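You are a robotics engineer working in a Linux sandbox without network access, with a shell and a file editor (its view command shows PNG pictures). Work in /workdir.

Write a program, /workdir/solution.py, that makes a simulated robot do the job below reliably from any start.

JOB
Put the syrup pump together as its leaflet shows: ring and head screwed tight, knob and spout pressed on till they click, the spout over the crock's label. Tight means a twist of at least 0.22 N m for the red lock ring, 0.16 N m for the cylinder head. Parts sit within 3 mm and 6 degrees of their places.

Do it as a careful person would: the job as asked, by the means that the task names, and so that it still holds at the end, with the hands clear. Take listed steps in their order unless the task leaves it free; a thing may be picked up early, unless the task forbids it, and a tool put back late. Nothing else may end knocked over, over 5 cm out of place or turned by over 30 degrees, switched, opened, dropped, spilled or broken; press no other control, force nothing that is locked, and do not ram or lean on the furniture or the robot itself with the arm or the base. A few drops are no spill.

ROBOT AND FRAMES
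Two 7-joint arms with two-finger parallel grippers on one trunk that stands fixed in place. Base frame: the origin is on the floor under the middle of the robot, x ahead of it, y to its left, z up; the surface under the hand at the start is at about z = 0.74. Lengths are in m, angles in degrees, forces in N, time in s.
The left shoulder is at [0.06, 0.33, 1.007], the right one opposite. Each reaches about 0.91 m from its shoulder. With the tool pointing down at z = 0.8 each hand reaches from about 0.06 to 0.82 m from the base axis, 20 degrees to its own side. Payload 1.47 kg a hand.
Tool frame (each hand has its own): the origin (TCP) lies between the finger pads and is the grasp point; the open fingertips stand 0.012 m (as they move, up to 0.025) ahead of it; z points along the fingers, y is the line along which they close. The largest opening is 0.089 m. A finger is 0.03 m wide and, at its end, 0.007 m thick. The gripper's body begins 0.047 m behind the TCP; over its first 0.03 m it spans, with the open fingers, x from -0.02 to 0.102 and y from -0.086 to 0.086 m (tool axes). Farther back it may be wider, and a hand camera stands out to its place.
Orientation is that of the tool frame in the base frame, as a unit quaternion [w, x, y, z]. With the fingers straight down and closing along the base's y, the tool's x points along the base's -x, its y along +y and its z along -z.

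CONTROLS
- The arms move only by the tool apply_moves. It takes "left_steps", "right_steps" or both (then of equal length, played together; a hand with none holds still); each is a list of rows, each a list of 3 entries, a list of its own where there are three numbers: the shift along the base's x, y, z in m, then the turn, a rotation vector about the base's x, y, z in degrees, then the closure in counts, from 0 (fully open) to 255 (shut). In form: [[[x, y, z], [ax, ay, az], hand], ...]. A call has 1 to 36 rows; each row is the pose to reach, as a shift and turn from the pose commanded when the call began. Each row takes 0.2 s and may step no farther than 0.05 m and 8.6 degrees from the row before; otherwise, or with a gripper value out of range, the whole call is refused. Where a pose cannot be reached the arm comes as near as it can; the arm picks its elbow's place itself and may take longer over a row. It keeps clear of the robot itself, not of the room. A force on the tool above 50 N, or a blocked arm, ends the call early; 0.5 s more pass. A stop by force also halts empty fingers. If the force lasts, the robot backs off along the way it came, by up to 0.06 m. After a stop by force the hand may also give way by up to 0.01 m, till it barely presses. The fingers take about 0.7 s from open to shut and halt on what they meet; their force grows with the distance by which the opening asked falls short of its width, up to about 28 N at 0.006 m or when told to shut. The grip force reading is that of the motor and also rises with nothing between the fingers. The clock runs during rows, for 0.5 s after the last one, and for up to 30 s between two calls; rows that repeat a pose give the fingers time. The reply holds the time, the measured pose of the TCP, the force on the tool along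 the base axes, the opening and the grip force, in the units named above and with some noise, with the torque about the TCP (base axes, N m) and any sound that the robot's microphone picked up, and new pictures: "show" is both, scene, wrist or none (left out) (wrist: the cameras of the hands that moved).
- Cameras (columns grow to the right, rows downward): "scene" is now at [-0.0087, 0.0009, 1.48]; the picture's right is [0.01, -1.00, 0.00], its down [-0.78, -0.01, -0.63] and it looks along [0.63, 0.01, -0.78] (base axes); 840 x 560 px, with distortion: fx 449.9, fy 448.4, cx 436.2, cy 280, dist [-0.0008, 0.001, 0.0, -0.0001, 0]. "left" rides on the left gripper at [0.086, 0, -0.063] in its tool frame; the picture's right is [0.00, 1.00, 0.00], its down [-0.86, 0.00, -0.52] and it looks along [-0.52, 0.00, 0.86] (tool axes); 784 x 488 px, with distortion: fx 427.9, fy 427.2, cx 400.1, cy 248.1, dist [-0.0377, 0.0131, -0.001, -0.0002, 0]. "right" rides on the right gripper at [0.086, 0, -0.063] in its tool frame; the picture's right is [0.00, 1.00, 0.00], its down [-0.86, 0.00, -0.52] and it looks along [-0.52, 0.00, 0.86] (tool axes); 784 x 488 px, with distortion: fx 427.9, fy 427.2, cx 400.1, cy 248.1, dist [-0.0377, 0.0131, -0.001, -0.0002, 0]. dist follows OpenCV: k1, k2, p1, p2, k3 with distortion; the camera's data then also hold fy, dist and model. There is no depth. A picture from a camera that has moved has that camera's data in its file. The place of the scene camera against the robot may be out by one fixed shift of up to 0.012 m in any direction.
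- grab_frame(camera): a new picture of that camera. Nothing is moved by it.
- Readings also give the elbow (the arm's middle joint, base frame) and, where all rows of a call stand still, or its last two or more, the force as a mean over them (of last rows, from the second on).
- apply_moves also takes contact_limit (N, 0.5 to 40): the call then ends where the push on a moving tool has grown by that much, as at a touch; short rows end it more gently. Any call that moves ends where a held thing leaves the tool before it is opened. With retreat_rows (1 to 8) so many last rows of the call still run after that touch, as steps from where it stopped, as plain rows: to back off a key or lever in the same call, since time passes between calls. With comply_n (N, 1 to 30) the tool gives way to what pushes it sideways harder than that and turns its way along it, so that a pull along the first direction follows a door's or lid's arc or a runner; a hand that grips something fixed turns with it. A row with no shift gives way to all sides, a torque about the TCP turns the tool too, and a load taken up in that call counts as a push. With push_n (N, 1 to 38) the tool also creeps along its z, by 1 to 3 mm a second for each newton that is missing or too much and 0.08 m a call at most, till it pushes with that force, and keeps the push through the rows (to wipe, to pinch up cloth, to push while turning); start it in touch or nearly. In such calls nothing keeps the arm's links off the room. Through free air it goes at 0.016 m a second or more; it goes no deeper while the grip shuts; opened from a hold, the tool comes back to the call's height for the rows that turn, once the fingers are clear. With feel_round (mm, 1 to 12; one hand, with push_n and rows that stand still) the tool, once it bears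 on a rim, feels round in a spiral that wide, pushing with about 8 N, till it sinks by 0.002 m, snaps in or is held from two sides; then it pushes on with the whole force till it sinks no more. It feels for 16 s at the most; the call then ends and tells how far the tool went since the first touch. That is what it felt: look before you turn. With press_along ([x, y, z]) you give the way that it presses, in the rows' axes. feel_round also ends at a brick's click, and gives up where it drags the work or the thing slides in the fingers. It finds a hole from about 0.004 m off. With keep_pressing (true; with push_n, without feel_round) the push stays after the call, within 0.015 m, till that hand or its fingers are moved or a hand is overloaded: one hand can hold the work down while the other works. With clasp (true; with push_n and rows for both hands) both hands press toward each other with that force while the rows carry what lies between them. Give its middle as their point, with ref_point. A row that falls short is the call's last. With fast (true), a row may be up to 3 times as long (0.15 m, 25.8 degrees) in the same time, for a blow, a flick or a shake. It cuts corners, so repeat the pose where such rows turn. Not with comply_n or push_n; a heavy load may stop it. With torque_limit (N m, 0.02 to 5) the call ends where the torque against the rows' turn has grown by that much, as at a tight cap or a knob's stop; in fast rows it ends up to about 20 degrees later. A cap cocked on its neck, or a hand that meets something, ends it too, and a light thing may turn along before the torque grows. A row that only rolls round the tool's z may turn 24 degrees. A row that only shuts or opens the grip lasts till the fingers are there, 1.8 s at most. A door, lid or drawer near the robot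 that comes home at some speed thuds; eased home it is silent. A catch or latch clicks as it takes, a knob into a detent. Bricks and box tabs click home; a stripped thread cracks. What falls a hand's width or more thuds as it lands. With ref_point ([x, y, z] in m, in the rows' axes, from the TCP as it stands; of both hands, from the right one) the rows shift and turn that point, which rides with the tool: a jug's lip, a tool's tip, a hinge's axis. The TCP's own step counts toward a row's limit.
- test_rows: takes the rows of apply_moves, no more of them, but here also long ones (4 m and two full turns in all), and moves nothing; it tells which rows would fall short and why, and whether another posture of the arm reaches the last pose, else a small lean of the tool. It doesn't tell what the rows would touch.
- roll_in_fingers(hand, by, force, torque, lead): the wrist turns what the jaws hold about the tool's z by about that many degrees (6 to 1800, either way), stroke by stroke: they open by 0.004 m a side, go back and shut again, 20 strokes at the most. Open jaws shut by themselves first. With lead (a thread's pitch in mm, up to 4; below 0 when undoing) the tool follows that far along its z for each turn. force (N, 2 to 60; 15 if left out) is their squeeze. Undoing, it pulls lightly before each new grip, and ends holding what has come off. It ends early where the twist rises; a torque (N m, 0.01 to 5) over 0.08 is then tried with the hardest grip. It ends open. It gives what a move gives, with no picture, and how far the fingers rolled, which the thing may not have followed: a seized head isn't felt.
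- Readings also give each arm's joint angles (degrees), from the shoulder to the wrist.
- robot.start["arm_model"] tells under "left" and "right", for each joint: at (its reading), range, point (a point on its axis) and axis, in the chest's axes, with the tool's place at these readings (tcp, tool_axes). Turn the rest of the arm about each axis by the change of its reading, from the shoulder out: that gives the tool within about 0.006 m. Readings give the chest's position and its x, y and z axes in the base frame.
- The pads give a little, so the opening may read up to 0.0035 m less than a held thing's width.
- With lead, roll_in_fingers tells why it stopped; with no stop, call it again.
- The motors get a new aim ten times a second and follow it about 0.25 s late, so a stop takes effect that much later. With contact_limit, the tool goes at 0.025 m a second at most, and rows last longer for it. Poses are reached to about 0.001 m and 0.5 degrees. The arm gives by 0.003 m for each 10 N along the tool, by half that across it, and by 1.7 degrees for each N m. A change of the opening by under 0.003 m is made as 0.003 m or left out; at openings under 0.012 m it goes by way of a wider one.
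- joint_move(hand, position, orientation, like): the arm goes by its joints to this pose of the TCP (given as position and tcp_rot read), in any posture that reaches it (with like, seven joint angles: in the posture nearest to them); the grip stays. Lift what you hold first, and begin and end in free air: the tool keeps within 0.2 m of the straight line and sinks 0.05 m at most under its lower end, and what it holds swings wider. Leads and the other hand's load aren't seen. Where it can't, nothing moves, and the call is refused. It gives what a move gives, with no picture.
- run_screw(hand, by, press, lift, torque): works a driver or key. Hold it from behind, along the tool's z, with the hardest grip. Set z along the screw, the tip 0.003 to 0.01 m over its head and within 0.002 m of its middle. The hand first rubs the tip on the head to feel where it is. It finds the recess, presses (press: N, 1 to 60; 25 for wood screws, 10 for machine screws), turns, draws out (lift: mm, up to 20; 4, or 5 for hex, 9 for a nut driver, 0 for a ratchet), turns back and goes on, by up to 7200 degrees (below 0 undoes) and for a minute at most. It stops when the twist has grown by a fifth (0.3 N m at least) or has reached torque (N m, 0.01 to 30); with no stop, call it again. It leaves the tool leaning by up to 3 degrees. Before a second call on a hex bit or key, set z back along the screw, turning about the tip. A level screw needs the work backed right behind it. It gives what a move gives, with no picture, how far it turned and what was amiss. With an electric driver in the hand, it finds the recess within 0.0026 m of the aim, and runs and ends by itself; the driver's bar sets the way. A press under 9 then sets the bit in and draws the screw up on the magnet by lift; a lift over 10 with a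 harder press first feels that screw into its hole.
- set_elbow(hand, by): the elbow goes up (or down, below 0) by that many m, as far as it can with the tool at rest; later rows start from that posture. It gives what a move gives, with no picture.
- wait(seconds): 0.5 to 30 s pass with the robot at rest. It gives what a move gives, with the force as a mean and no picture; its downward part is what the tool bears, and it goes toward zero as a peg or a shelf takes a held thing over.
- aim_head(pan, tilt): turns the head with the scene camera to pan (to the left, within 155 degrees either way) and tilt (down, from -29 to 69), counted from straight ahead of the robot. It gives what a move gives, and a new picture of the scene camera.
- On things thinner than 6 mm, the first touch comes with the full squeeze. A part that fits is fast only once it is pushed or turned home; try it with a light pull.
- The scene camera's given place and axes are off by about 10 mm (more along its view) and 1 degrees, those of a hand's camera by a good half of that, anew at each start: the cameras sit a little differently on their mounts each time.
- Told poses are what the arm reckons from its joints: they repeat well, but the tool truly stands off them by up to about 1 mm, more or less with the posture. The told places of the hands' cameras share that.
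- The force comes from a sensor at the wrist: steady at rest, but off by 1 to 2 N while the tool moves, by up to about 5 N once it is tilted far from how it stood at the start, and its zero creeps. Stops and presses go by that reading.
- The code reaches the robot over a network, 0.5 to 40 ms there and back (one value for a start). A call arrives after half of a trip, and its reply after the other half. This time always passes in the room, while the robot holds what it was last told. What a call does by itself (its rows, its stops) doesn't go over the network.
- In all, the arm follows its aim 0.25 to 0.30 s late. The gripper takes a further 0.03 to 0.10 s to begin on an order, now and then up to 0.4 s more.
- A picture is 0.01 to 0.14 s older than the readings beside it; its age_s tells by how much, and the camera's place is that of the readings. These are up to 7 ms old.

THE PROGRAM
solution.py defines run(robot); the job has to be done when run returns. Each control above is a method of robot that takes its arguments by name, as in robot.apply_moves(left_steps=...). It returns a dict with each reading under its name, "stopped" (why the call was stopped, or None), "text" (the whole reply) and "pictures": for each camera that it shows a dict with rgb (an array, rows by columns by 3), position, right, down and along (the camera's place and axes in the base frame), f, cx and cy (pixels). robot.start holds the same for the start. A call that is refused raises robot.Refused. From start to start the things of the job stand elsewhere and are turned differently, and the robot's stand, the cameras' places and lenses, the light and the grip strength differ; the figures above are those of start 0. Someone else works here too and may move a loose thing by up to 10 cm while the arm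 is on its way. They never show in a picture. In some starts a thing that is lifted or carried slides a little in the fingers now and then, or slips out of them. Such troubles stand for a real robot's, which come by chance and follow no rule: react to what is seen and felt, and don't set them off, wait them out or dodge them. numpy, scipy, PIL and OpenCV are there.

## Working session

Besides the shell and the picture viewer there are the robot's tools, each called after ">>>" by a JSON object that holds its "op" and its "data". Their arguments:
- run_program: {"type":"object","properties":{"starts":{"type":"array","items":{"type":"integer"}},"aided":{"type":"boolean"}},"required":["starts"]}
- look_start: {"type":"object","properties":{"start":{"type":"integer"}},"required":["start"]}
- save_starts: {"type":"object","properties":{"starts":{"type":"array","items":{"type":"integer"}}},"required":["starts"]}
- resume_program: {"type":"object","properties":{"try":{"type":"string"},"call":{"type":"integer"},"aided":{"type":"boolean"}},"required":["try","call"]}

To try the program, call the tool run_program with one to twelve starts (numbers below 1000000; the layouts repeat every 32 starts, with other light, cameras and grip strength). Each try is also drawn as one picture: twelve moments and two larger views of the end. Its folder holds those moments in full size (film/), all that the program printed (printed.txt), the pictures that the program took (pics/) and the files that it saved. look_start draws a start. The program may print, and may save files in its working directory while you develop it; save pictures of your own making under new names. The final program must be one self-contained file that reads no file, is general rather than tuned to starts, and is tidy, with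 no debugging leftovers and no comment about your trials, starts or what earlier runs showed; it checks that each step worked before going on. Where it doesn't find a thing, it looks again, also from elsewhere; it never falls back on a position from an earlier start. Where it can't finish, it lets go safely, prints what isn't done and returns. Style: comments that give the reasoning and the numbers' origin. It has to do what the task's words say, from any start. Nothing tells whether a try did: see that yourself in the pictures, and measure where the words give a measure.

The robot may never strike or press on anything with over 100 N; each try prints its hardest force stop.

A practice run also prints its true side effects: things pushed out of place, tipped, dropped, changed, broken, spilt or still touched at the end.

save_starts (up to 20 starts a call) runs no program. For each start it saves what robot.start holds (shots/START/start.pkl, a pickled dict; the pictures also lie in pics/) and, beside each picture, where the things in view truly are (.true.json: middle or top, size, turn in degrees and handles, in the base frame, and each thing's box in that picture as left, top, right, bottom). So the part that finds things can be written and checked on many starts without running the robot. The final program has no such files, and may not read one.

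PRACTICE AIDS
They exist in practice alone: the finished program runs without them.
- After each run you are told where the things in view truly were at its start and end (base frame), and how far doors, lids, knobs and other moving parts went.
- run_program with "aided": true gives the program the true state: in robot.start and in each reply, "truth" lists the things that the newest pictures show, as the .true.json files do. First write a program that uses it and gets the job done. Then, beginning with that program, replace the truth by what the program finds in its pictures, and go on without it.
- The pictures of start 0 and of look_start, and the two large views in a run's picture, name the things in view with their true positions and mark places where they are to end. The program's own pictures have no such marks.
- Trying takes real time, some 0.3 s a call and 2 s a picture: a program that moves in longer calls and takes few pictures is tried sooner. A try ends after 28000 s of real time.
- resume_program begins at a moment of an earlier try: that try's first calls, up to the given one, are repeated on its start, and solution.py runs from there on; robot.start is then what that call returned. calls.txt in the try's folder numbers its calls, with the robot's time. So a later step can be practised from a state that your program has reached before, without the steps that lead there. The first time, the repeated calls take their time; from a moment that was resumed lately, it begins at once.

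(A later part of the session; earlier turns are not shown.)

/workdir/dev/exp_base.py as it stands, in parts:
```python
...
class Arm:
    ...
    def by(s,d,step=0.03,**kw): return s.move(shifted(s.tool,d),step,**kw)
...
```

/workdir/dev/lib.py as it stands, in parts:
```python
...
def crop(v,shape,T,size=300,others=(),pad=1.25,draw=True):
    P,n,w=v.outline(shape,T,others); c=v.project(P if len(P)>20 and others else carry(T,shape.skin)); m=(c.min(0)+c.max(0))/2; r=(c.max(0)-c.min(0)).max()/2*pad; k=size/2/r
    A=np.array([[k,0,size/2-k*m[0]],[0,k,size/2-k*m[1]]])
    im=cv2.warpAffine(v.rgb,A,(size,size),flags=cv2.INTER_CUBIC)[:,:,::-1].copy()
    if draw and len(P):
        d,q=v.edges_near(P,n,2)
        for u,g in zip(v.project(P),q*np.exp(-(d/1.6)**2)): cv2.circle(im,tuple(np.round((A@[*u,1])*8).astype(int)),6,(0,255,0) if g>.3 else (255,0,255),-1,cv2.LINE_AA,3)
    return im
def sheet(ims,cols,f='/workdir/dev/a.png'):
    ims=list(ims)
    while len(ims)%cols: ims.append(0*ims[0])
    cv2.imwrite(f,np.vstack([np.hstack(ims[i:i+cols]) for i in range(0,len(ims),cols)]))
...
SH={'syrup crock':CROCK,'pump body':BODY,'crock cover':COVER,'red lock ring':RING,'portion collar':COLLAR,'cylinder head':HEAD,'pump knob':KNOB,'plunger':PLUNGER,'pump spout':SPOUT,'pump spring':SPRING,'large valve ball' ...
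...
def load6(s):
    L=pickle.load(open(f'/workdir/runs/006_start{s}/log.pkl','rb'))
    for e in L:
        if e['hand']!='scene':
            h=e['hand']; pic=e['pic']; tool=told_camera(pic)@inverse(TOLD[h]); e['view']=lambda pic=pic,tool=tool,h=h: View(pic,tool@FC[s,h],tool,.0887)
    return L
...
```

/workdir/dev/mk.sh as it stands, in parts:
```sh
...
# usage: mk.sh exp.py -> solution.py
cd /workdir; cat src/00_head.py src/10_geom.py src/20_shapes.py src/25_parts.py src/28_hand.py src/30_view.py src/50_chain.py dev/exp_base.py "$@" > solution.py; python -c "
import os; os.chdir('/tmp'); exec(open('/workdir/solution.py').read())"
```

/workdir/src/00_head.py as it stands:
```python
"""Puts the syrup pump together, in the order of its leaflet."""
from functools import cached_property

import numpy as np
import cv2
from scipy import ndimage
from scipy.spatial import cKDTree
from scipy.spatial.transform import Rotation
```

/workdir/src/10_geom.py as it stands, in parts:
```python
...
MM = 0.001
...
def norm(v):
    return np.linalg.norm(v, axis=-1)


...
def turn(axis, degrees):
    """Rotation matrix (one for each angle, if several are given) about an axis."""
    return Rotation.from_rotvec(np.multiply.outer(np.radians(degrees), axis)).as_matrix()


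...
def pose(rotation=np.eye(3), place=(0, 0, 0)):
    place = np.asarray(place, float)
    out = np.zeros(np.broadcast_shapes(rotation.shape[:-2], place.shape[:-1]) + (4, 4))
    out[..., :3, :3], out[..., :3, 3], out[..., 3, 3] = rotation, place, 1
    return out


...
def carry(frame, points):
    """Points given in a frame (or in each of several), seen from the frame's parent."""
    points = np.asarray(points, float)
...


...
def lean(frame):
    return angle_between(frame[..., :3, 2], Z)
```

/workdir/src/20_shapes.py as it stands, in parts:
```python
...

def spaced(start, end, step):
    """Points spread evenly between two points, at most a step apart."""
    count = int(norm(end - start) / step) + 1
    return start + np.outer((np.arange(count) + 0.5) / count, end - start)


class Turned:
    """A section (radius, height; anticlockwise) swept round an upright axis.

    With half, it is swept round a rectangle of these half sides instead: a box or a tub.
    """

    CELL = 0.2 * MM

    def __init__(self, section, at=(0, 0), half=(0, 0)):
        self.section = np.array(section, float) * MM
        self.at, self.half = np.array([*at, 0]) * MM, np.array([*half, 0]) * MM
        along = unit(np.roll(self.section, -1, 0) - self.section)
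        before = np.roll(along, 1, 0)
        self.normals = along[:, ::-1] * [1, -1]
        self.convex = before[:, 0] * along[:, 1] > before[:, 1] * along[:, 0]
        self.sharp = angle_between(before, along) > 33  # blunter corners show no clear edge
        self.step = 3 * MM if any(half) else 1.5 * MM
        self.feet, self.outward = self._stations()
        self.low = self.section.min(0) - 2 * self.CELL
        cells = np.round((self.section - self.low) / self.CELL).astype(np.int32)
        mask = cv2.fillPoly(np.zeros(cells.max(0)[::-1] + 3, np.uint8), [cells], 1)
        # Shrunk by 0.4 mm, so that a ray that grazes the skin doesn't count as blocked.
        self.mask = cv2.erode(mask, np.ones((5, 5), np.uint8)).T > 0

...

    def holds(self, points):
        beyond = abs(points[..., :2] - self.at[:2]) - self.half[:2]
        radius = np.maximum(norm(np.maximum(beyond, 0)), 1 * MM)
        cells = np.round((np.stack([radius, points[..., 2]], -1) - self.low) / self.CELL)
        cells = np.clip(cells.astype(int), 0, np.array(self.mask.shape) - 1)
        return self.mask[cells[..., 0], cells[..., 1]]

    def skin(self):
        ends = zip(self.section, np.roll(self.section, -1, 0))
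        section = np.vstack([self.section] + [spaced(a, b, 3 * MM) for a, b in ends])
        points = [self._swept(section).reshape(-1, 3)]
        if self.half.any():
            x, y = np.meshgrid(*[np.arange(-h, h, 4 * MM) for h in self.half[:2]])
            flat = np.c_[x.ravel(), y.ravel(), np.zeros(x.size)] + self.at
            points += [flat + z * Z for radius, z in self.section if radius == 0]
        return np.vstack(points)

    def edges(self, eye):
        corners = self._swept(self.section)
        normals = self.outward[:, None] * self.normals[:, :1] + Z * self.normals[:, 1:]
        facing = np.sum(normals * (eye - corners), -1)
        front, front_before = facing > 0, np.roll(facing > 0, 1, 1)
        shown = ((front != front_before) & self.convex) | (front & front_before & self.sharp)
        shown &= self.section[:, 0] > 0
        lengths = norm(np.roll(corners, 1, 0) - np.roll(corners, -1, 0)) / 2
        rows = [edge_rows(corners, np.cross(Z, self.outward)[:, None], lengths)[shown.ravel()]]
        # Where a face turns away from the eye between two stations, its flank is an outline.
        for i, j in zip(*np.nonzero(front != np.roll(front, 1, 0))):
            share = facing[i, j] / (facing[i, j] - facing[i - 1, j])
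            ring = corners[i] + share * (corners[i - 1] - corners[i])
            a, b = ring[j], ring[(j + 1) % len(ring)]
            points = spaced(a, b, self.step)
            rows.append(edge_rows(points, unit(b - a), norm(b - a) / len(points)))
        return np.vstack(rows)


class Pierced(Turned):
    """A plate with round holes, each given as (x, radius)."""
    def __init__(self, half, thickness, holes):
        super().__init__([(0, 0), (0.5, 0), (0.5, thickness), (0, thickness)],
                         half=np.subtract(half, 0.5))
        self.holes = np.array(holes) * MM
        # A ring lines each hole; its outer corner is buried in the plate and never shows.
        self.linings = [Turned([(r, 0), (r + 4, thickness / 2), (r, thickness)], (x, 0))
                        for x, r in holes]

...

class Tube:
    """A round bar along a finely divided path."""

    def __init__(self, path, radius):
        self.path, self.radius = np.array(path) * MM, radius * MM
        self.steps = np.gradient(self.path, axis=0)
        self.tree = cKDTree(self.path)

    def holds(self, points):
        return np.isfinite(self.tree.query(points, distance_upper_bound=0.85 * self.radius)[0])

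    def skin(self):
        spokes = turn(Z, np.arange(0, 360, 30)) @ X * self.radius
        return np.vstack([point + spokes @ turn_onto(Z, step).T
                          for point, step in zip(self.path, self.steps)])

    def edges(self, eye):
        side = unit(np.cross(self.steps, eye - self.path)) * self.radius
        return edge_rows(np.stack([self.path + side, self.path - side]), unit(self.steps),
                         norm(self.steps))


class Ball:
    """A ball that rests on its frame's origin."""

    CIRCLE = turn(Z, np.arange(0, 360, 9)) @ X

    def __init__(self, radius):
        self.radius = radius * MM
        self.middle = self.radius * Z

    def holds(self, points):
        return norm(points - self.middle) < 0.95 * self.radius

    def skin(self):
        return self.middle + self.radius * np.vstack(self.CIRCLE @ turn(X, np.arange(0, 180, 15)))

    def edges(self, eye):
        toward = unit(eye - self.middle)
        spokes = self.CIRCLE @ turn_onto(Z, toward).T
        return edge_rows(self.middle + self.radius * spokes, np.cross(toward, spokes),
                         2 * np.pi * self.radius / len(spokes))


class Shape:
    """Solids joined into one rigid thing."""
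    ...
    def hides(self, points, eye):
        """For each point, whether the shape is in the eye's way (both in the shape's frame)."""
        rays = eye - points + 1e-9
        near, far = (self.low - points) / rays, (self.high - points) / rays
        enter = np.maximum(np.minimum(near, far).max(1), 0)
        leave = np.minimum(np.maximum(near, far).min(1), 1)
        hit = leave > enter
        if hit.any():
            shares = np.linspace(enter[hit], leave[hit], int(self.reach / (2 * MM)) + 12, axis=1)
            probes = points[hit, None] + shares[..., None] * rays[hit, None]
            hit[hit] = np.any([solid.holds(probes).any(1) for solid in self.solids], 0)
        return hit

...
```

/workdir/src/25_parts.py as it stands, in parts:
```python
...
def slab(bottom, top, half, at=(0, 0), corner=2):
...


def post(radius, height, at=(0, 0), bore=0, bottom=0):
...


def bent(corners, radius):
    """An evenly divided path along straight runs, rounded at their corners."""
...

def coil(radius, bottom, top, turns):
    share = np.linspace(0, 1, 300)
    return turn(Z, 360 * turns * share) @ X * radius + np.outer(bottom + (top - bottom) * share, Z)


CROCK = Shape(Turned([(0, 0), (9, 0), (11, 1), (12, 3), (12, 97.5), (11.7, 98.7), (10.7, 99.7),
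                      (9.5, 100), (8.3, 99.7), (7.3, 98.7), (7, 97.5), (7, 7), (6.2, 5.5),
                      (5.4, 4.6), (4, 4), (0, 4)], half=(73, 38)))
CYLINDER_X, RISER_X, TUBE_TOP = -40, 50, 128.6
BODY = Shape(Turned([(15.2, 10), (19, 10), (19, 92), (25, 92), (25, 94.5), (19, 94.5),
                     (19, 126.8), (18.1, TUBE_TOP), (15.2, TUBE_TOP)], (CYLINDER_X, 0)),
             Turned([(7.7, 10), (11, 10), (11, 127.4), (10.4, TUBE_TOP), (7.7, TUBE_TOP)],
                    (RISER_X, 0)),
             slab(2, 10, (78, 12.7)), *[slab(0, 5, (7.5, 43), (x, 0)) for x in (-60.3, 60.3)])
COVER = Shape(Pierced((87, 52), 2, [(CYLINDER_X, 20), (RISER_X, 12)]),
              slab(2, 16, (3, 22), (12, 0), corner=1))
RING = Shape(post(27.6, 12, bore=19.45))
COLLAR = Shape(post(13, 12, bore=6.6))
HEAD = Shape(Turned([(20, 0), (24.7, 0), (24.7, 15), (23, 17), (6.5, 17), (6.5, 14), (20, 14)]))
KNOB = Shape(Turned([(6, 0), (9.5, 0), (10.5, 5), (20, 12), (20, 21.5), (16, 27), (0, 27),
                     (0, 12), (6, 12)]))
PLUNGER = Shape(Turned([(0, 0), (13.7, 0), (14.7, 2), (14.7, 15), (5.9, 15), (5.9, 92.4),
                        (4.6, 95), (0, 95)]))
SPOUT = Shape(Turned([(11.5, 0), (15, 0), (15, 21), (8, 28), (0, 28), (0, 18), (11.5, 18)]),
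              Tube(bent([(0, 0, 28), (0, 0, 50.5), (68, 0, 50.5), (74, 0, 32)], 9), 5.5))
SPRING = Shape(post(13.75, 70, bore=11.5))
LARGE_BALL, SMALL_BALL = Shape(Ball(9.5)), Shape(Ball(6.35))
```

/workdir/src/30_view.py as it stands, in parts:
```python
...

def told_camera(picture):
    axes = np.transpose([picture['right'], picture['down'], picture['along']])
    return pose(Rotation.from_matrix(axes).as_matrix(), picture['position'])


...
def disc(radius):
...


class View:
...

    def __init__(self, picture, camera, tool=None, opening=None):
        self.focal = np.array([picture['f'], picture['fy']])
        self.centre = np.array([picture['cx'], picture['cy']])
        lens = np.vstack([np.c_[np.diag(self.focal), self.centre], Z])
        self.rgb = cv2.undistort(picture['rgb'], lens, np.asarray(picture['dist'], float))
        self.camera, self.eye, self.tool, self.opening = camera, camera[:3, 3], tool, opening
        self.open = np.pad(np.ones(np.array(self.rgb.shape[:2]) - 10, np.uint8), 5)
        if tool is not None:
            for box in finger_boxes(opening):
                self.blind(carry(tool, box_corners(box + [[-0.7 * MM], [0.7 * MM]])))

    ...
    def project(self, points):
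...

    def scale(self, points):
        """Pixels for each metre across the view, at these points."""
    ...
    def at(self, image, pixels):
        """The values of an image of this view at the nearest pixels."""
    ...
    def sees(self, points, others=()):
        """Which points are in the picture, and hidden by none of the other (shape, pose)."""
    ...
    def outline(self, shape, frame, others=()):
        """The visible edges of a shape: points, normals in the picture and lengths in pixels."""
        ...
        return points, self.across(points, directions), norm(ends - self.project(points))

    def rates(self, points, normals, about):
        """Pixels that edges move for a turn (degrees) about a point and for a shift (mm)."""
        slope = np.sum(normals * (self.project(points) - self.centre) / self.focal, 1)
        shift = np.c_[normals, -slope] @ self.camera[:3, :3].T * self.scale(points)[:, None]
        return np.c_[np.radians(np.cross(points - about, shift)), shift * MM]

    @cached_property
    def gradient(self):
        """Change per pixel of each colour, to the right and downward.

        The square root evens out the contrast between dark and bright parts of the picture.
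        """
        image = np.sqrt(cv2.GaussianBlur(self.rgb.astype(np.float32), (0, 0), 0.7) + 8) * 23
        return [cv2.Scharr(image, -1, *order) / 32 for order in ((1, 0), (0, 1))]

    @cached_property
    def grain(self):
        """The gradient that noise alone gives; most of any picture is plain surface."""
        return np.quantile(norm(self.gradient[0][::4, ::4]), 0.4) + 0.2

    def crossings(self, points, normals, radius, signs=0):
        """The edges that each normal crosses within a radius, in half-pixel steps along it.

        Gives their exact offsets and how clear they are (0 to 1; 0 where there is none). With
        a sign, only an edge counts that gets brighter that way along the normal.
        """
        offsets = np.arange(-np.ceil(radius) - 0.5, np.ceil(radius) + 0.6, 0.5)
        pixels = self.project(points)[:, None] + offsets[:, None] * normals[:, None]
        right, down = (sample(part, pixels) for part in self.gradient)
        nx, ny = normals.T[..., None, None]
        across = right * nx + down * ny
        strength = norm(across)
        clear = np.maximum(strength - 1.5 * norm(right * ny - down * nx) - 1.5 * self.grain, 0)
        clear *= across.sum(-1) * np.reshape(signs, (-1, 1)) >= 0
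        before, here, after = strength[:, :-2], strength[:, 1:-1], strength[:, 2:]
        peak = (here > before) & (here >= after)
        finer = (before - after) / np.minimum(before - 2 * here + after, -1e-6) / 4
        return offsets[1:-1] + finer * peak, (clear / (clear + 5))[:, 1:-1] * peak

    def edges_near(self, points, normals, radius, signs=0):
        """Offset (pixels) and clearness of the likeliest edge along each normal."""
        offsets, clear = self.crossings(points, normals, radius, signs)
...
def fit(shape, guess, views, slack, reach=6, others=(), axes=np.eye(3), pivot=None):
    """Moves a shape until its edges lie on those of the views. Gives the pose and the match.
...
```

View /workdir/dev/a.png

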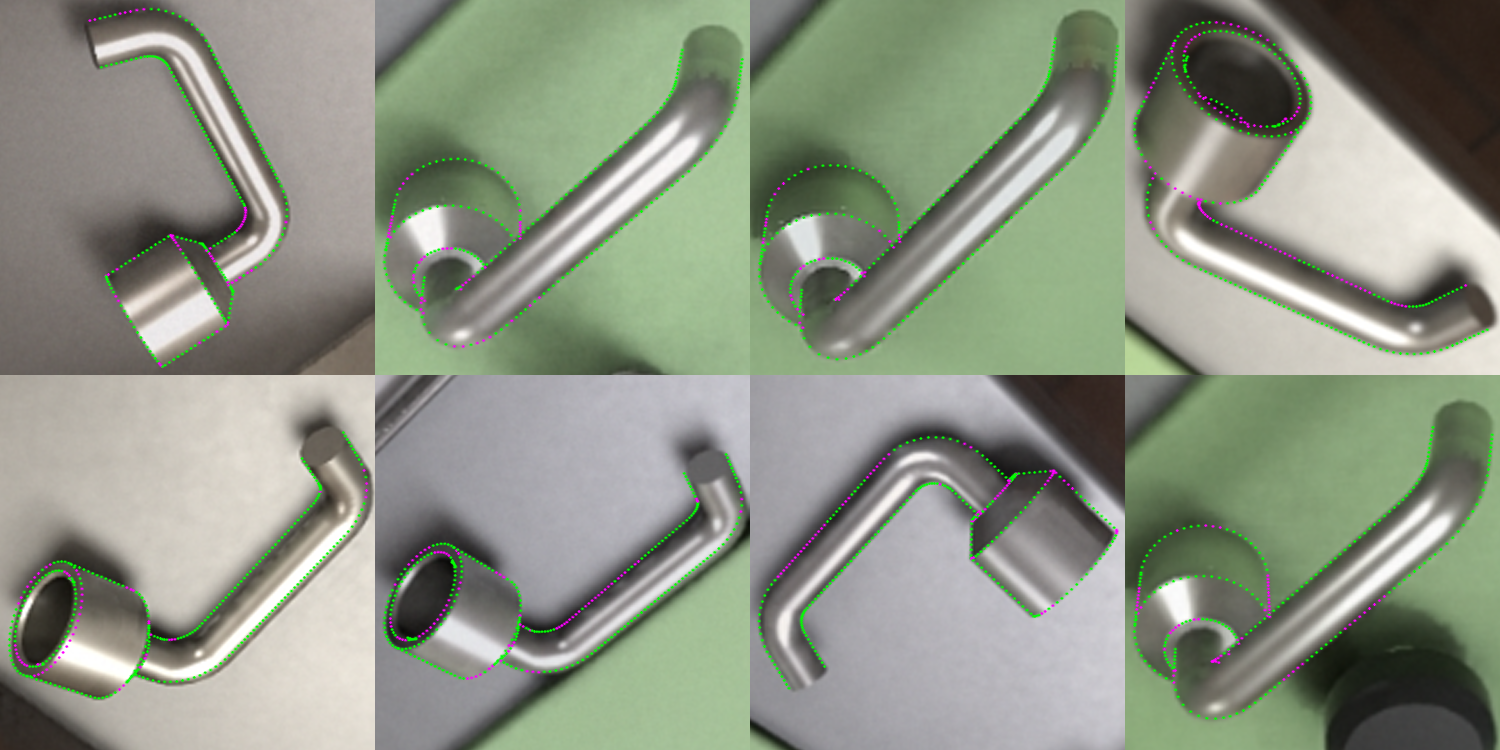

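```bash
cd /workdir && python - <<'E'
s=open('src/25_parts.py').read()
s=s[:s.index('def coil')]+'''CROCK = Shape(Turned([(0, 0), (9, 0), (11, 1), (12, 3), (12, 97.5), (11.7, 98.7), (10.7, 99.7),
                      (9.5, 100), (8.3, 99.7), (7.3, 98.7), (7, 97.5), (7, 7), (6.2, 5.5),
                      (5.4, 4.6), (4, 4), (0, 4)], half=(73, 38)))
CYLINDER_X, RISER_X = -40, 50
BODY = Shape(Turned([(15.3, 10), (19, 10), (19, 92), (25, 92), (25, 94), (19, 94), (19, 126.4),
                     (17.5, 128.6), (15.3, 128.6)], (CYLINDER_X, 0)),
             Turned([(7.9, 10), (11, 10), (11, 127.6), (10, 128.9), (7.9, 128.9)], (RISER_X, 0)),
             slab(2, 10, (78, 12.7)), *[slab(0, 5, (7.5, 43), (x, 0)) for x in (-60.3, 60.3)])
FIN_X = 12
COVER = Shape(Pierced((87, 52), 2, [(CYLINDER_X, 20), (RISER_X, 12)]),
              slab(2, 16, (3.5, 22), (FIN_X, 0), corner=1))
RING = Shape(post(27.6, 12, bore=19.45))
COLLAR = Shape(post(13, 12, bore=6.6))
HEAD = Shape(Turned([(20, 0), (24.7, 0), (24.7, 15), (23, 17), (6.5, 17), (6.5, 14), (20, 14)]))
KNOB = Shape(Turned([(6, 0), (9.5, 0), (10.5, 5), (20, 12), (20, 21.5), (16, 27), (0, 27),
                     (0, 12), (6, 12)]))
PLUNGER = Shape(Turned([(0, 0), (13.7, 0), (14.7, 2), (14.7, 15), (5.9, 15), (5.9, 92.4),
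                        (4.6, 95), (0, 95)]))
SPOUT = Shape(Turned([(12.4, 0), (14.8, 0), (14.8, 21.2), (8, 27.4), (0, 27.4), (0, 18),
                      (11.3, 18), (11.3, 2)]),
              Tube(bent([(0, 0, 27.4), (0, 0, 48.5), (67.4, 0, 48.5), (73.7, 0, 30)], 11), 5.8))
SPRING = Shape(post(13.75, 70, bore=11.5))
LARGE_BALL, SMALL_BALL = Shape(Ball(9.5)), Shape(Ball(6.35))
# The drying board with its two pegs and its ring socket: not a part, but in the fingers' way.
BOARD = Shape(slab(0, 8, (135, 100)), post(10, 22, (15, -65), bottom=8),
              post(10, 28, (92, 54), bottom=8), post(20, 16, (92, -45), bore=16, bottom=8))


'''
open('src/25_parts.py','w').write(s)
E
cat > src/35_search.py <<'E'
# ---------------------------------------------------------------------------------------------
# Finding things whose place isn't known
# ---------------------------------------------------------------------------------------------

TABLE = 0.74

# Colours as ranges of hue (degrees), saturation and brightness (the table's is 1).
RED = (-20, 14), (0.28, 1), (0.3, 9)
ORANGE = (14, 40), (0.4, 1), (0.45, 9)
BROWN = (10, 36), (0.35, 1), (0.1, 1.6)
YELLOW = (36, 66), (0.33, 1), (0.5, 9)
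GREEN = (70, 140), (0.09, 1), (0.3, 9)
BLUE = (195, 245), (0.22, 1), (0.2, 9)
BLACK = (0, 360), (0, 0.5), (0, 0.72)
GREY = (0, 360), (0, 0.2), (0.35, 9)


def fibonacci_sphere(count):
    height = np.linspace(-1, 1, count)
    return turn(Z, 137.5 * np.arange(count)) @ X * np.sqrt(1 - height ** 2)[:, None] \\
        + np.outer(height, Z)


class Pattern:
    """A shape's outline as seen from all round, thinned to a few points for a quick search."""

    SIDES = fibonacci_sphere(160)
    POINTS = 32

    def __init__(self, shape):
        outlines = []
        for side in self.SIDES:
            rows = shape.edges(shape.middle + 0.4 * side)
            run = np.cumsum(rows[:, 6] * norm(np.cross(rows[:, 3:6], side)))
            shares = (np.arange(self.POINTS) + 0.5) / self.POINTS
            outlines.append(rows[np.searchsorted(run, shares * run[-1])])
        outlines = np.array(outlines, np.float32)
        self.points, self.directions = outlines[..., :3] - shape.middle, outlines[..., 3:6]

    def offsets(self, view, middle, rotations):
        """For each rotation: the outline's pixels from the middle's, and each edge's bearing."""
        side = np.argmax((view.eye - middle) @ rotations @ self.SIDES.T, 1)
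        back = np.swapaxes(rotations, 1, 2)
        points = middle + self.points[side] @ back
        pixels = view.project(points)
        run = view.project(points + self.directions[side] @ back * MM) - pixels
        bearing = np.round(np.arctan2(run[..., 0], -run[..., 1]) / np.pi * BEARINGS) % BEARINGS
        return pixels - view.project(middle), bearing.astype(np.int32)


def attitudes(shape, leans, round_part):
    """Rotations for each lean, in steps that move no point by more than 8 mm."""
    found = []
    for tilt in leans:
        swing = shape.reach * (np.sin(np.radians(abs(tilt))) if round_part else 1)
        yaws = np.linspace(0, 360, 2 * int(np.pi * swing / (8 * MM) + 0.5) or 1, endpoint=False)
        found.append(turn(Z, yaws) @ turn(X, tilt))
    return np.concatenate(found)


def edge_votes(view, colour, scale, margin):
    """For each bearing and pixel (at half size): how clear an edge of that colour runs near by.

    Edges that cross it count against it, so that clutter doesn't match every outline. What the
    view doesn't show, and a margin round the picture, count neither for nor against.
    """
    radius = 1.5 * MM * scale
    near = cv2.dilate(view.coloured(colour), disc(2 * radius))[::2, ::2]
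    votes = np.array([cv2.GaussianBlur(cv2.dilate(edges * near, disc(radius)), (0, 0), 0.8 * radius)
                      for edges in view.bearings], np.int16)
    votes -= np.roll(votes, BEARINGS // 2, 0) // 2 + 25
    votes *= view.open[::2, ::2]
    return np.pad(votes.astype(np.int8), [(0, 0), (margin, margin), (margin, margin)])


def search(part, views, ground, low, high, count=10):
    """The likeliest poses of a part between two corners of the table, roughly.

    The part is tried in all its attitudes on a 4 mm grid. Within a tile of the grid it looks
    much the same, so one set of pixel offsets serves the whole tile.
    """
    shape, rotations, size = part.shape, part.attitudes, 16
    lifts = -((shape.skin[::3] - shape.middle) @ rotations[:, 2].T).min(0)
    tile = np.mgrid[:size, :size, :1].reshape(3, -1).T * 4 * MM
    corners = np.mgrid[low[0]:high[0]:size * 4 * MM, low[1]:high[1]:size * 4 * MM, :1]
    cells = corners.reshape(3, -1).T[:, None] + tile
    cells[..., 2] = ground(cells) + lifts.mean()
    scores = np.zeros(cells.shape[:2] + (len(rotations),), np.int16)
    for view in views:
        shown = np.flatnonzero(view.sees(cells).any(1))
        if not len(shown):
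            continue
        scales = view.scale(cells[shown].mean(1))
        margin = int(scales.max() * shape.reach) + 2
        votes = edge_votes(view, part.colour, np.median(scales), margin)
        strides = np.array(votes.strides[::-1], np.int32)
        for i in shown:
            middle = cells[i].mean(0)
            offsets, bearing = part.pattern.offsets(view, middle, rotations)
            raised = view.project(middle + np.outer(lifts - lifts.mean(), Z)) - view.project(middle)
            offsets = np.round((offsets + raised[:, None]) / 2).astype(np.int32)
            places = np.round(view.project(cells[i]) / 2).astype(np.int32)
            inside = np.all((places >= 0) & (places < view.bearings.shape[:0:-1]), 1)
            index = np.add.outer((offsets @ strides[:2] + bearing * strides[2]).T,
                                 (places[inside] + margin) @ strides[:2])
            scores[i, inside] += votes.take(index, mode='clip').sum(0, dtype=np.int16).T
    best, scores = scores.argmax(2).ravel(), scores.max(2).ravel()
    cells = cells.reshape(-1, 3)
    found = []
    while len(found) < count and scores.max() > 0:
        i = np.argmax(scores)
        middle = cells[i] + (lifts[best[i]] - lifts.mean()) * Z
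        found.append(pose(rotations[best[i]], middle) @ pose(place=-shape.middle))
        scores[norm(cells - cells[i]) < 0.3 * shape.reach + 5 * MM] = 0
    return found


E
sed -i 's/ \\\\$/ \\/' src/35_search.py
python - <<'E'
s=open('/workdir/src/30_view.py').read()
s=s.replace('''def told_camera(picture):''','''BEARINGS = 8  # directions into which edges are sorted


def told_camera(picture):''')
s=s.replace('''    def __init__(self, picture, camera, tool=None, opening=None):
''','''    def __init__(self, picture, camera, tool=None, opening=None, grey=(1, 1, 1)):
        self.grey = np.float32(grey)
''')
s=s.replace('''    def crossings(self,''','''    @cached_property
    def hsv(self):
        """Hue, saturation and brightness, with the camera's colour cast taken out."""
        even = cv2.GaussianBlur(self.rgb, (0, 0), 1) * (self.grey.min() / self.grey)
        return cv2.cvtColor(even.astype(np.uint8), cv2.COLOR_RGB2HSV)

    def coloured(self, colour):
        """Which pixels have a colour."""
        (first, last), saturation, brightness = colour
        table = np.median(self.hsv[::8, ::8, 2])
        low, high = np.c_[[0, 180], np.multiply(saturation, 255), np.multiply(brightness, table)]
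        hues = np.uint8((2 * np.arange(256) - first) % 360 <= last - first)
        return cv2.inRange(self.hsv, low, high) & cv2.LUT(self.hsv[..., 0], hues)

    @cached_property
    def bearings(self):
        """For each bearing of an edge, how clearly (0 to 100) one runs there; at half size."""
        right, down = self.gradient
        xx, xy, yy = (np.einsum('ijk,ijk->ij', a, b)
                      for a, b in ((right, right), (right, down), (down, down)))
        angles = np.linspace(0, np.pi, BEARINGS, endpoint=False, dtype=np.float32)
        across = np.sqrt([abs(xx * c * c + xy * 2 * c * s + yy * s * s)
                          for c, s in zip(np.cos(angles), np.sin(angles))])
        clear = np.maximum(across - 1.5 * np.roll(across, BEARINGS // 2, 0) - 1.5 * self.grain, 0)
        clear = (100 * clear / (clear + 3)).astype(np.uint8)
        return np.array([cv2.dilate(edges, disc(1))[::2, ::2] for edges in clear])

    def crossings(self,''')
open('/workdir/src/30_view.py','w').write(s)
E
cat > dev/ts.py <<'E'
from lib import *
class P:
    def __init__(s,name,colour,leans,rnd=True): s.name=name; s.shape=SH[name]; s.colour=colour; s.attitudes=attitudes(s.shape,leans,rnd); s.pattern=Pattern(s.shape); s.rnd=rnd
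SH['drying board']=BOARD
t0=time.time()
PS=[P('syrup crock',BROWN,[0],False),P('drying board',GREEN,[0],False),P('pump body',GREY,[0],False),P('crock cover',GREY,[0],False),P('red lock ring',RED,[0,15]),P('small valve ball',YELLOW,[0]),P('large valve ball',BLUE,[0]),
 P('portion collar',ORANGE,[0,30,90]),P('pump knob',BLACK,[0,53,90,180]),P('cylinder head',GREY,[0,15]),P('plunger',GREY,range(0,100,11)),P('pump spout',GREY,[0,108,-108],False),P('pump spring',GREY,range(0,91,15))]
print(time.time()-t0,[len(p.attitudes) for p in PS])
for s in map(int,sys.argv[1:]):
    L=load6(s); T=TR[s]; bd=[t for e in L for t in e['truth'] if t['name']=='drying board'][0]
    ground=lambda c: .74+.008*((abs(c[...,0]-bd['centre'][0])<.135)&(abs(c[...,1]-bd['centre'][1])<.1))
    cr=[t for t in T if t['name']=='syrup crock'][0]['centre']
    for h,sg in(('left',1),('right',-1)):
        vs=[e['view']() for e in L if e['tag']=='survey' and e['hand']==h]
        g=np.median(np.vstack([(v.rgb[::8,::8]/(v.rgb[::8,::8].mean(2,keepdims=True)+1)).reshape(-1,3) for v in vs]),0)
        for v in vs: v.grey=np.float32(g)
        lo,hi=(np.array([.2,-.05]),np.array([.93,.55])) if sg>0 else (np.array([.2,-.45]),np.array([.93,.15]))
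        for p in PS:
            tt=[t for t in T+[bd] if t['name']==p.name and (t['centre'][1]-cr[1])*sg>-.02]
            if not tt: continue
            t0=time.time(); C=search(p,vs,ground,lo,hi); t1=time.time()-t0
            out=[]
            for F in C:
                F,m=fit(p.shape,F,vs,(6,6,6,4,4,3) if len(p.attitudes)>1 and p.shape.reach<.07 else (.1,.1,3,4,4,3),6)
                e=min(norm(carry(F,p.shape.middle)-t['centre']) for t in tt); out.append(('*%.0f'%(e*1e3) if e<.008 else '~' if e<.04 else '')+':%.0f'%(m*100))
            print(s,h[0],'%-16s'%p.name,[t['tilt'] for t in tt],'%.1f %.1f'%(t1,time.time()-t0),' '.join(out),flush=True)
E
cd dev; export OMP_NUM_THREADS=1 OPENBLAS_NUM_THREADS=1; python ts.py 18 12
```

```text
16.93121910095215 [84, 132, 80, 80, 7, 1, 1, 19, 32, 7, 253, 126, 127]
18 l syrup crock      [0] 1.2 2.2 *2:56 :35 :24 :23 :21 :22 :32 :15 :22 :21
18 l pump body        [0] 0.8 8.0 *1:43 :22 :20 :21 :24 :9 :11 :9 :14 :7
18 l crock cover      [0] 0.7 3.1 *2:56 :26 :21 :17 :24 :20 :19 :29 :20 :31
18 l red lock ring    [0] 0.2 0.6 *1:55 *5:35 ~:16 ~:15 ~:14 ~:17 :1
18 l large valve ball [0] 0.1 0.2 *3:52 *3:52
18 l cylinder head    [0] 0.2 1.0 *2:49 :22 :19 :20 :20 :22 :15 :21 :21 :22
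18 r syrup crock      [0] 1.1 2.1 *2:60 :32 :35 :21 :28 :24 :39 :17 :18 :5
18 r drying board     [0, 0] 1.5 3.6 *4:44 :27 :25 :24
18 r red lock ring    [0] 0.2 0.8 *3:67 ~:31 *7:23 ~:21 ~:19 :11 :10 ~:19 :9 :11
18 r small valve ball [0] 0.1 0.2 *2:60
18 r portion collar   [22] 0.4 0.9 *2:67 :37 :15 ~:32 :23 :14 :23 :23 :22 :21
18 r pump knob        [0] 0.5 1.2 *2:62 *2:31 :24 :21 :20 :22 :21 :24 :24 :19
18 r plunger          [24] 3.9 5.1 *2:57 ~:23 :24 ~:21 :26 :19 :14 :23 ~:18 :24
18 r pump spout       [3] 1.5 2.6 :31 :26 *3:47 :26 :22 :25 :22 :23 :22 :15
18 r pump spring      [90] 1.6 2.0 :30 ~:26 :16 :37 :40 :18 ~:25 :19 :32 :19
12 l syrup crock      [0] 1.2 2.3 *2:56 :36 :32 :27 :26 :31 ~:28 :13 :18 :12
12 l pump body        [0] 0.9 8.7 *1:46 :23 :24 :23 ~:22 ~:21 :11 :11 :14 :12
12 l crock cover      [0] 0.7 2.4 *3:62 :22 :24 :15 :27 :18 :21 :20 :23 :26
12 l red lock ring    [0] 0.1 0.5 *3:57 ~:22 ~:14 :15 ~:17 :16 :12 :9 :10 ~:16
12 l large valve ball [0] 0.1 0.1 *2:50
12 l cylinder head    [0] 0.1 0.7 *2:53 :23 :18 :22 :14 :19 :19 :18 :20 :19
12 l pump spring      [0] 1.0 1.5 *3:34 ~:21 :24 ~:20 :25 :22 ~:19 ~:17 :20 :18
12 r syrup crock      [0] 0.9 1.7 *1:58 :32 :37 :34 :25 :10 :23 :29 :31 :8
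12 r drying board     [0, 0] 1.1 2.6 *3:42 :26 :20 :23
12 r small valve ball [0] 0.1 0.1 *2:58 :16
12 r portion collar   [0, 29] 0.3 0.8 *1:70 *2:64 *2:63 *1:70 :18 ~:7 ~:13 ~:21 :27 ~:8
12 r pump knob        [0] 0.5 1.3 *3:26 ~:17 ~:15 :14 :13 :23 :12 :13 :12 :13
12 r plunger          [61] 2.1 2.8 *2:51 :23 ~:29 :31 :19 :27 :15 :20 ~:22 :23
12 r pump spout       [108] 1.2 2.2 *3:35 :19 :14 :20 :13 :20 :13 :27 :20 :21
```

```bash
cd /workdir && python - <<'E'
s=open('src/20_shapes.py').read()
s=s.replace('''class Turned:
''','''class Solid:
    @cached_property
    def bounds(self):
        skin = self.skin()
        return np.array([skin.min(0), skin.max(0)])

    def hides(self, points, eye):
        """For each point, whether the solid is in the eye's way, by probing along the ray."""
        rays = eye - points + 1e-9
        near, far = (self.bounds[:, None] - points) / rays
        enter = np.maximum(np.minimum(near, far).max(1), 0)
        leave = np.minimum(np.maximum(near, far).min(1), 1)
        hit = leave > enter
        if hit.any():
            count = int(np.max((leave - enter)[hit] * norm(rays[hit])) / (2 * MM)) + 10
            shares = np.linspace(enter[hit], leave[hit], count)
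            probes = points[hit].T[:, None] + shares * rays[hit].T[:, None]
            hit[hit] = self.holds(*probes).any(0)
        return hit


class Turned(Solid):
''')
a=s.index('    def holds(self, points):\n        beyond'); b=s.index('    def skin(self):\n        ends')
s=s[:a]+'''    def holds(self, x, y, z):
        x = np.maximum(abs(x - self.at[0]) - self.half[0], 0)
        y = np.maximum(abs(y - self.at[1]) - self.half[1], 0)
        return look_up(self.mask, self.low, self.CELL, np.sqrt(x * x + y * y).clip(1 * MM), z)

'''+s[b:]
s=s.replace('''def spaced(start''','''def look_up(grid, low, cell, *places):
    """The values of a grid at places given by their coordinates; beyond it, of its rim."""
    index = [((place - start) / cell + 0.5).astype(int) for place, start in zip(places, low)]
    return grid.take(np.ravel_multi_index(index, grid.shape, mode='clip'))


def spaced(start''')
s=s.replace("self.mask = cv2.erode(mask, np.ones((5, 5), np.uint8)).T > 0","self.mask = cv2.erode(mask, np.ones((5, 5), np.uint8)).T.copy() > 0")
s=s.replace('''        super().__init__([(0, 0), (0.5, 0), (0.5, thickness), (0, thickness)],
                         half=np.subtract(half, 0.5))''','''        super().__init__([(0, 0), (2, 0), (2, thickness), (0, thickness)],
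                         half=np.subtract(half, 2))''')
s=s.replace('''    def holds(self, points):
        clear = [norm(points[..., :2] - [x, 0]) > r + 0.4 * MM for x, r in self.holes]
        return super().holds(points) & np.all(clear, 0)''','''    def holds(self, x, y, z):
        clear = [(x - at) ** 2 + y ** 2 > (r + 0.4 * MM) ** 2 for at, r in self.holes]
        return super().holds(x, y, z) & np.all(clear, 0)''')
s=s.replace("class Tube:","class Tube(Solid):").replace("class Ball:","class Ball(Solid):")
s=s.replace('''    def __init__(self, path, radius):''','''    CELL = 0.4 * MM

    def __init__(self, path, radius):''')
s=s.replace('''        self.tree = cKDTree(self.path)

    def holds(self, points):
        return np.isfinite(self.tree.query(points, distance_upper_bound=0.85 * self.radius)[0])
''','''        low, high = self.bounds
        self.mask = np.zeros(np.int32((high - low) / self.CELL) + 2, bool)
        ball = np.argwhere(np.ones((41, 41, 41))) - 20
        ball = ball[norm(ball) < self.radius / self.CELL - 1]
        for a, b in zip(self.path, self.path[1:]):
            for point in spaced(a, b, 1.5 * MM):
                self.mask[tuple((ball + np.int32((point - low) / self.CELL + 0.5)).T)] = True

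    def holds(self, x, y, z):
        return look_up(self.mask, self.bounds[0], self.CELL, x, y, z)
''')
s=s.replace('''    def holds(self, points):
        return norm(points - self.middle) < 0.95 * self.radius''','''    def holds(self, x, y, z):
        return x * x + y * y + (z - self.radius) ** 2 < (0.95 * self.radius) ** 2''')
a=s.index('        rays = eye - points + 1e-9\n        near, far = (self.low'); b=s.index('    def edges(self, eye):\n        rows = np.vstack([solid')
s=s[:a]+'''        return np.any([solid.hides(points, eye) for solid in self.solids], 0)

'''+s[b:]
open('src/20_shapes.py','w').write(s)
s=open('src/00_head.py').read().replace('from scipy.spatial import cKDTree\n',''); open('src/00_head.py','w').write(s)
s=open('src/25_parts.py').read()
s=s.replace('CROCK = Shape(','''def coil(radius, height, turns, wire):
    """A spring's wire: so many open turns, and three quarters of a flat one at each end."""
    run = np.linspace(-0.75, turns + 0.75, 24 * turns)
    rise = wire + (height - 2 * wire) * np.clip(run / turns, 0, 1)
    return Tube(turn(Z, 360 * run) @ X * radius + np.outer(rise, Z), wire)


CROCK = Shape(''').replace("SPRING = Shape(post(13.75, 70, bore=11.5))","SPRING = Shape(coil(12.5, 70, 10, 1.25))\nSLEEVE = Shape(post(13.75, 70, bore=11.5))")
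open('src/25_parts.py','w').write(s)
E
cd dev; export OMP_NUM_THREADS=1 OPENBLAS_NUM_THREADS=1; (python ts.py 18 12 14 29 > o1.txt &  python ts.py 30 13 20 27 > o2.txt; wait); head -1 o1.txt; grep -h -E "spring|spout|knob|plunger" o1.txt o2.txt; echo; cat o1.txt o2.txt | grep -v -E "spring|spout|knob|plunger" | grep -v -E "[0-9] \*[0-9]:[4-7][0-9]"
```

```text
3.8132071495056152 [84, 132, 80, 80, 7, 1, 1, 19, 32, 7, 253, 126, 127]
18 r pump knob        [0] 0.3 0.7 *2:62 *2:31 :21 :24 :20 :24 :22 :24 :22 :22
18 r plunger          [24] 2.4 3.1 *2:57 ~:23 :24 ~:21 :26 :19 :14 :23 ~:18 :24
18 r pump spout       [3] 1.0 1.6 :31 :26 :28 *3:34 :23 :25 :23 :25 :25 :22
18 r pump spring      [90] 1.0 1.6 *4:38 :18 ~:26 ~:30 :19 ~:20 ~:30 :18 ~:25 :10
12 l pump spring      [0] 1.0 1.7 *1:28 :14 :13 ~:17 :15 :15 ~:15 :11 :18 :20
12 r pump knob        [0] 0.3 0.9 *3:26 ~:13 ~:17 :14 :13 :23 :10 ~:14 :13 :13
12 r plunger          [61] 2.4 3.0 *2:51 ~:29 :23 :31 :19 :27 :15 ~:22 :20 :24
12 r pump spout       [108] 1.1 1.7 *3:36 :22 :14 :22 :22 :21 :13 :17 :25 :14
14 r pump knob        [54] 0.3 0.9 *6:23 :19 :18 :17 :19 :17 :16 :14 :16 :18
14 r plunger          [51] 2.1 2.7 *1:55 :22 :21 ~:22 :17 :22 :22 ~:27 :22 :26
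14 r pump spout       [3] 1.1 1.6 *2:50 :27 :13 :22 :21 :18 :18 :22 :12 :24
14 r pump spring      [0] 1.1 1.7 *1:38 :18 ~:19 :15 :11 ~:18 :13 :14 :16 :12
29 r pump knob        [52] 0.3 0.8 *6:17 :13 :14 :20 :17 :12 :14 :15 :15 :17
29 r plunger          [0] 2.1 2.7 :20 :15 :13 :12 *1:29 :19 :23 :14 ~:23 :13
29 r pump spout       [108] 1.1 1.9 :21 :17 *5:49 :16 :24 :14 :14 :11 :13 :13
29 r pump spring      [0] 1.4 2.2 *2:25 :13 ~:15 :12 :10 :11 :22 :12 :9 :16
30 r pump knob        [90] 0.3 0.8 ~:23 ~:15 :18 *7:15 :21 ~:24 :21 :18 :20 ~:14
30 r plunger          [0] 2.5 3.1 *2:39 :19 ~:18 :16 :15 :16 :18 :14 :21 :12
30 r pump spout       [108] 1.0 1.7 *4:41 :15 :21 :15 ~:17 :16 :15 :14 :19 :11
30 r pump spring      [90] 0.9 1.5 :14 ~:33 :19 :11 ~:21 :18 :10 :12 :14 :16
13 r pump knob        [0] 0.2 0.6 *3:29 *1:48 :19 :20 ~:14 :21 *6:22 :12 :16 :17
13 r plunger          [0] 1.5 2.0 :25 *0:55 :20 :32 :24 :37 :20 :34 :14 :31
13 r pump spout       [108] 0.7 1.3 *1:46 :13 :14 :26 :22 :16 :26 ~:14 :24 :17
13 r pump spring      [0] 0.7 1.3 *1:35 :12 :12 ~:15 :11 ~:21 :11 :19 :10 :10
20 r pump knob        [0] 0.3 0.8 *2:33 :14 :24 :14 :14 :15 :18 :16 :14 :22
20 r plunger          [97] 2.3 2.8 *3:34 :22 :31 :19 :24 :16 :18 :23 :23 :20
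20 r pump spout       [108] 1.0 1.5 *2:38 :22 :23 :17 :19 :15 :30 :21 :19 :14
20 r pump spring      [0] 1.0 1.5 *2:30 :15 :11 :11 :11 ~:20 :18 :12 :9 :13
27 r pump knob        [0] 0.3 0.9 *1:60 ~:18 :29 :35 :28 :30 *3:25 :19 :22 :19
27 r plunger          [0] 2.2 2.9 *0:59 :19 :21 :26 :15 :15 :14 :25 :17 :18
27 r pump spout       [3] 1.1 2.1 *3:51 :27 :27 :27 :22 :27 :17 :24 :26 :22
27 r pump spring      [47] 1.1 1.7 ~:28 :12 ~:36 ~:24 ~:28 :12 :12 :18 :29 :23

3.8132071495056152 [84, 132, 80, 80, 7, 1, 1, 19, 32, 7, 253, 126, 127]
29 r drying board     [0, 0] 1.1 2.0 *3:30 :25 :20 :22 :30 :13 :18 :17 :19 :11
29 r red lock ring    [0] 0.1 0.4 *4:33 ~:17 *5:27 ~:14 ~:16 :14 ~:11 :19 :14 :11
29 r small valve ball [0] 0.1 0.1 *7:26 *2:25 :10
29 r large valve ball [0] 0.1 0.1 *3:37 *6:11 *6:26 :18
4.673708438873291 [84, 132, 80, 80, 7, 1, 1, 19, 32, 7, 253, 126, 127]
30 r drying board     [0, 0] 1.6 2.4 *5:32 :15 :18 :10 :15
30 r red lock ring    [0] 0.2 0.7 *3:28 *3:34 ~:18 :9 :10 :7 :8 :7 :11 :19
30 r portion collar   [0, 0] 0.2 0.6 *3:37 *4:38 ~:15 ~:16 :15 :22 :14 :14 :20 :12
27 l portion collar   [0] 0.2 0.5 *4:31 *8:27 ~:20 :18 :8 :8 ~:9 :16 :12 :17
```

```bash
cd /workdir/dev && export OMP_NUM_THREADS=1 OPENBLAS_NUM_THREADS=1
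cat >> lib.py <<'E'
def tilted(sh,t,vs,slack=(5,5,5,3,3,2)):
    best=(None,-1)
    for yaw in range(0,360,15) if t['tilt'] else [0]:
        Rm=turn(Z,yaw)@turn(X,t['tilt']); T=pose(Rm,np.array(t['centre'])-Rm@sh.middle)
        r=fit(sh,T,vs,slack,5)
        if r[1]>best[1]: best=r
    return best
E
cat > t.py <<'E'
from lib import *
ims=[]
for name,ss in(('pump knob',(14,29,30)),('pump spring',(18,30,27))):
  sh=SH[name]
  for s in ss:
    L=load6(s); es=[e for e in L if e['tag']==name]; t=[t for t in TR[s] if t['name']==name][0]
    vs=[e['view']() for e in es]; F,m=tilted(sh,t,vs); print(s,t['tilt'],lean(F),(carry(F,sh.middle)-t['centre'])*1e3,m)
    ims+=[crop(v,sh,F,375,pad=1.2) for v in vs]
sheet(ims,4)
E
python t.py
```

```text
14 54 54.10690888337514 [ 0.411 -0.241 -0.818] 0.6103472460268963
29 52 52.36729447455226 [ 0.934 -0.808 -3.398] 0.37038433360708917
30 90 90.06537195330668 [-0.757  0.975 -1.184] 0.38454550511646346
18 90 88.56126889006178 [ 1.07  -3.115 -1.515] 0.37669909888332137
30 90 87.71725133468257 [-2.854 -2.059  1.206] 0.32263181087794257
27 47 44.79099308122039 [-0.08  -2.062  1.346] 0.4148651022802737
```

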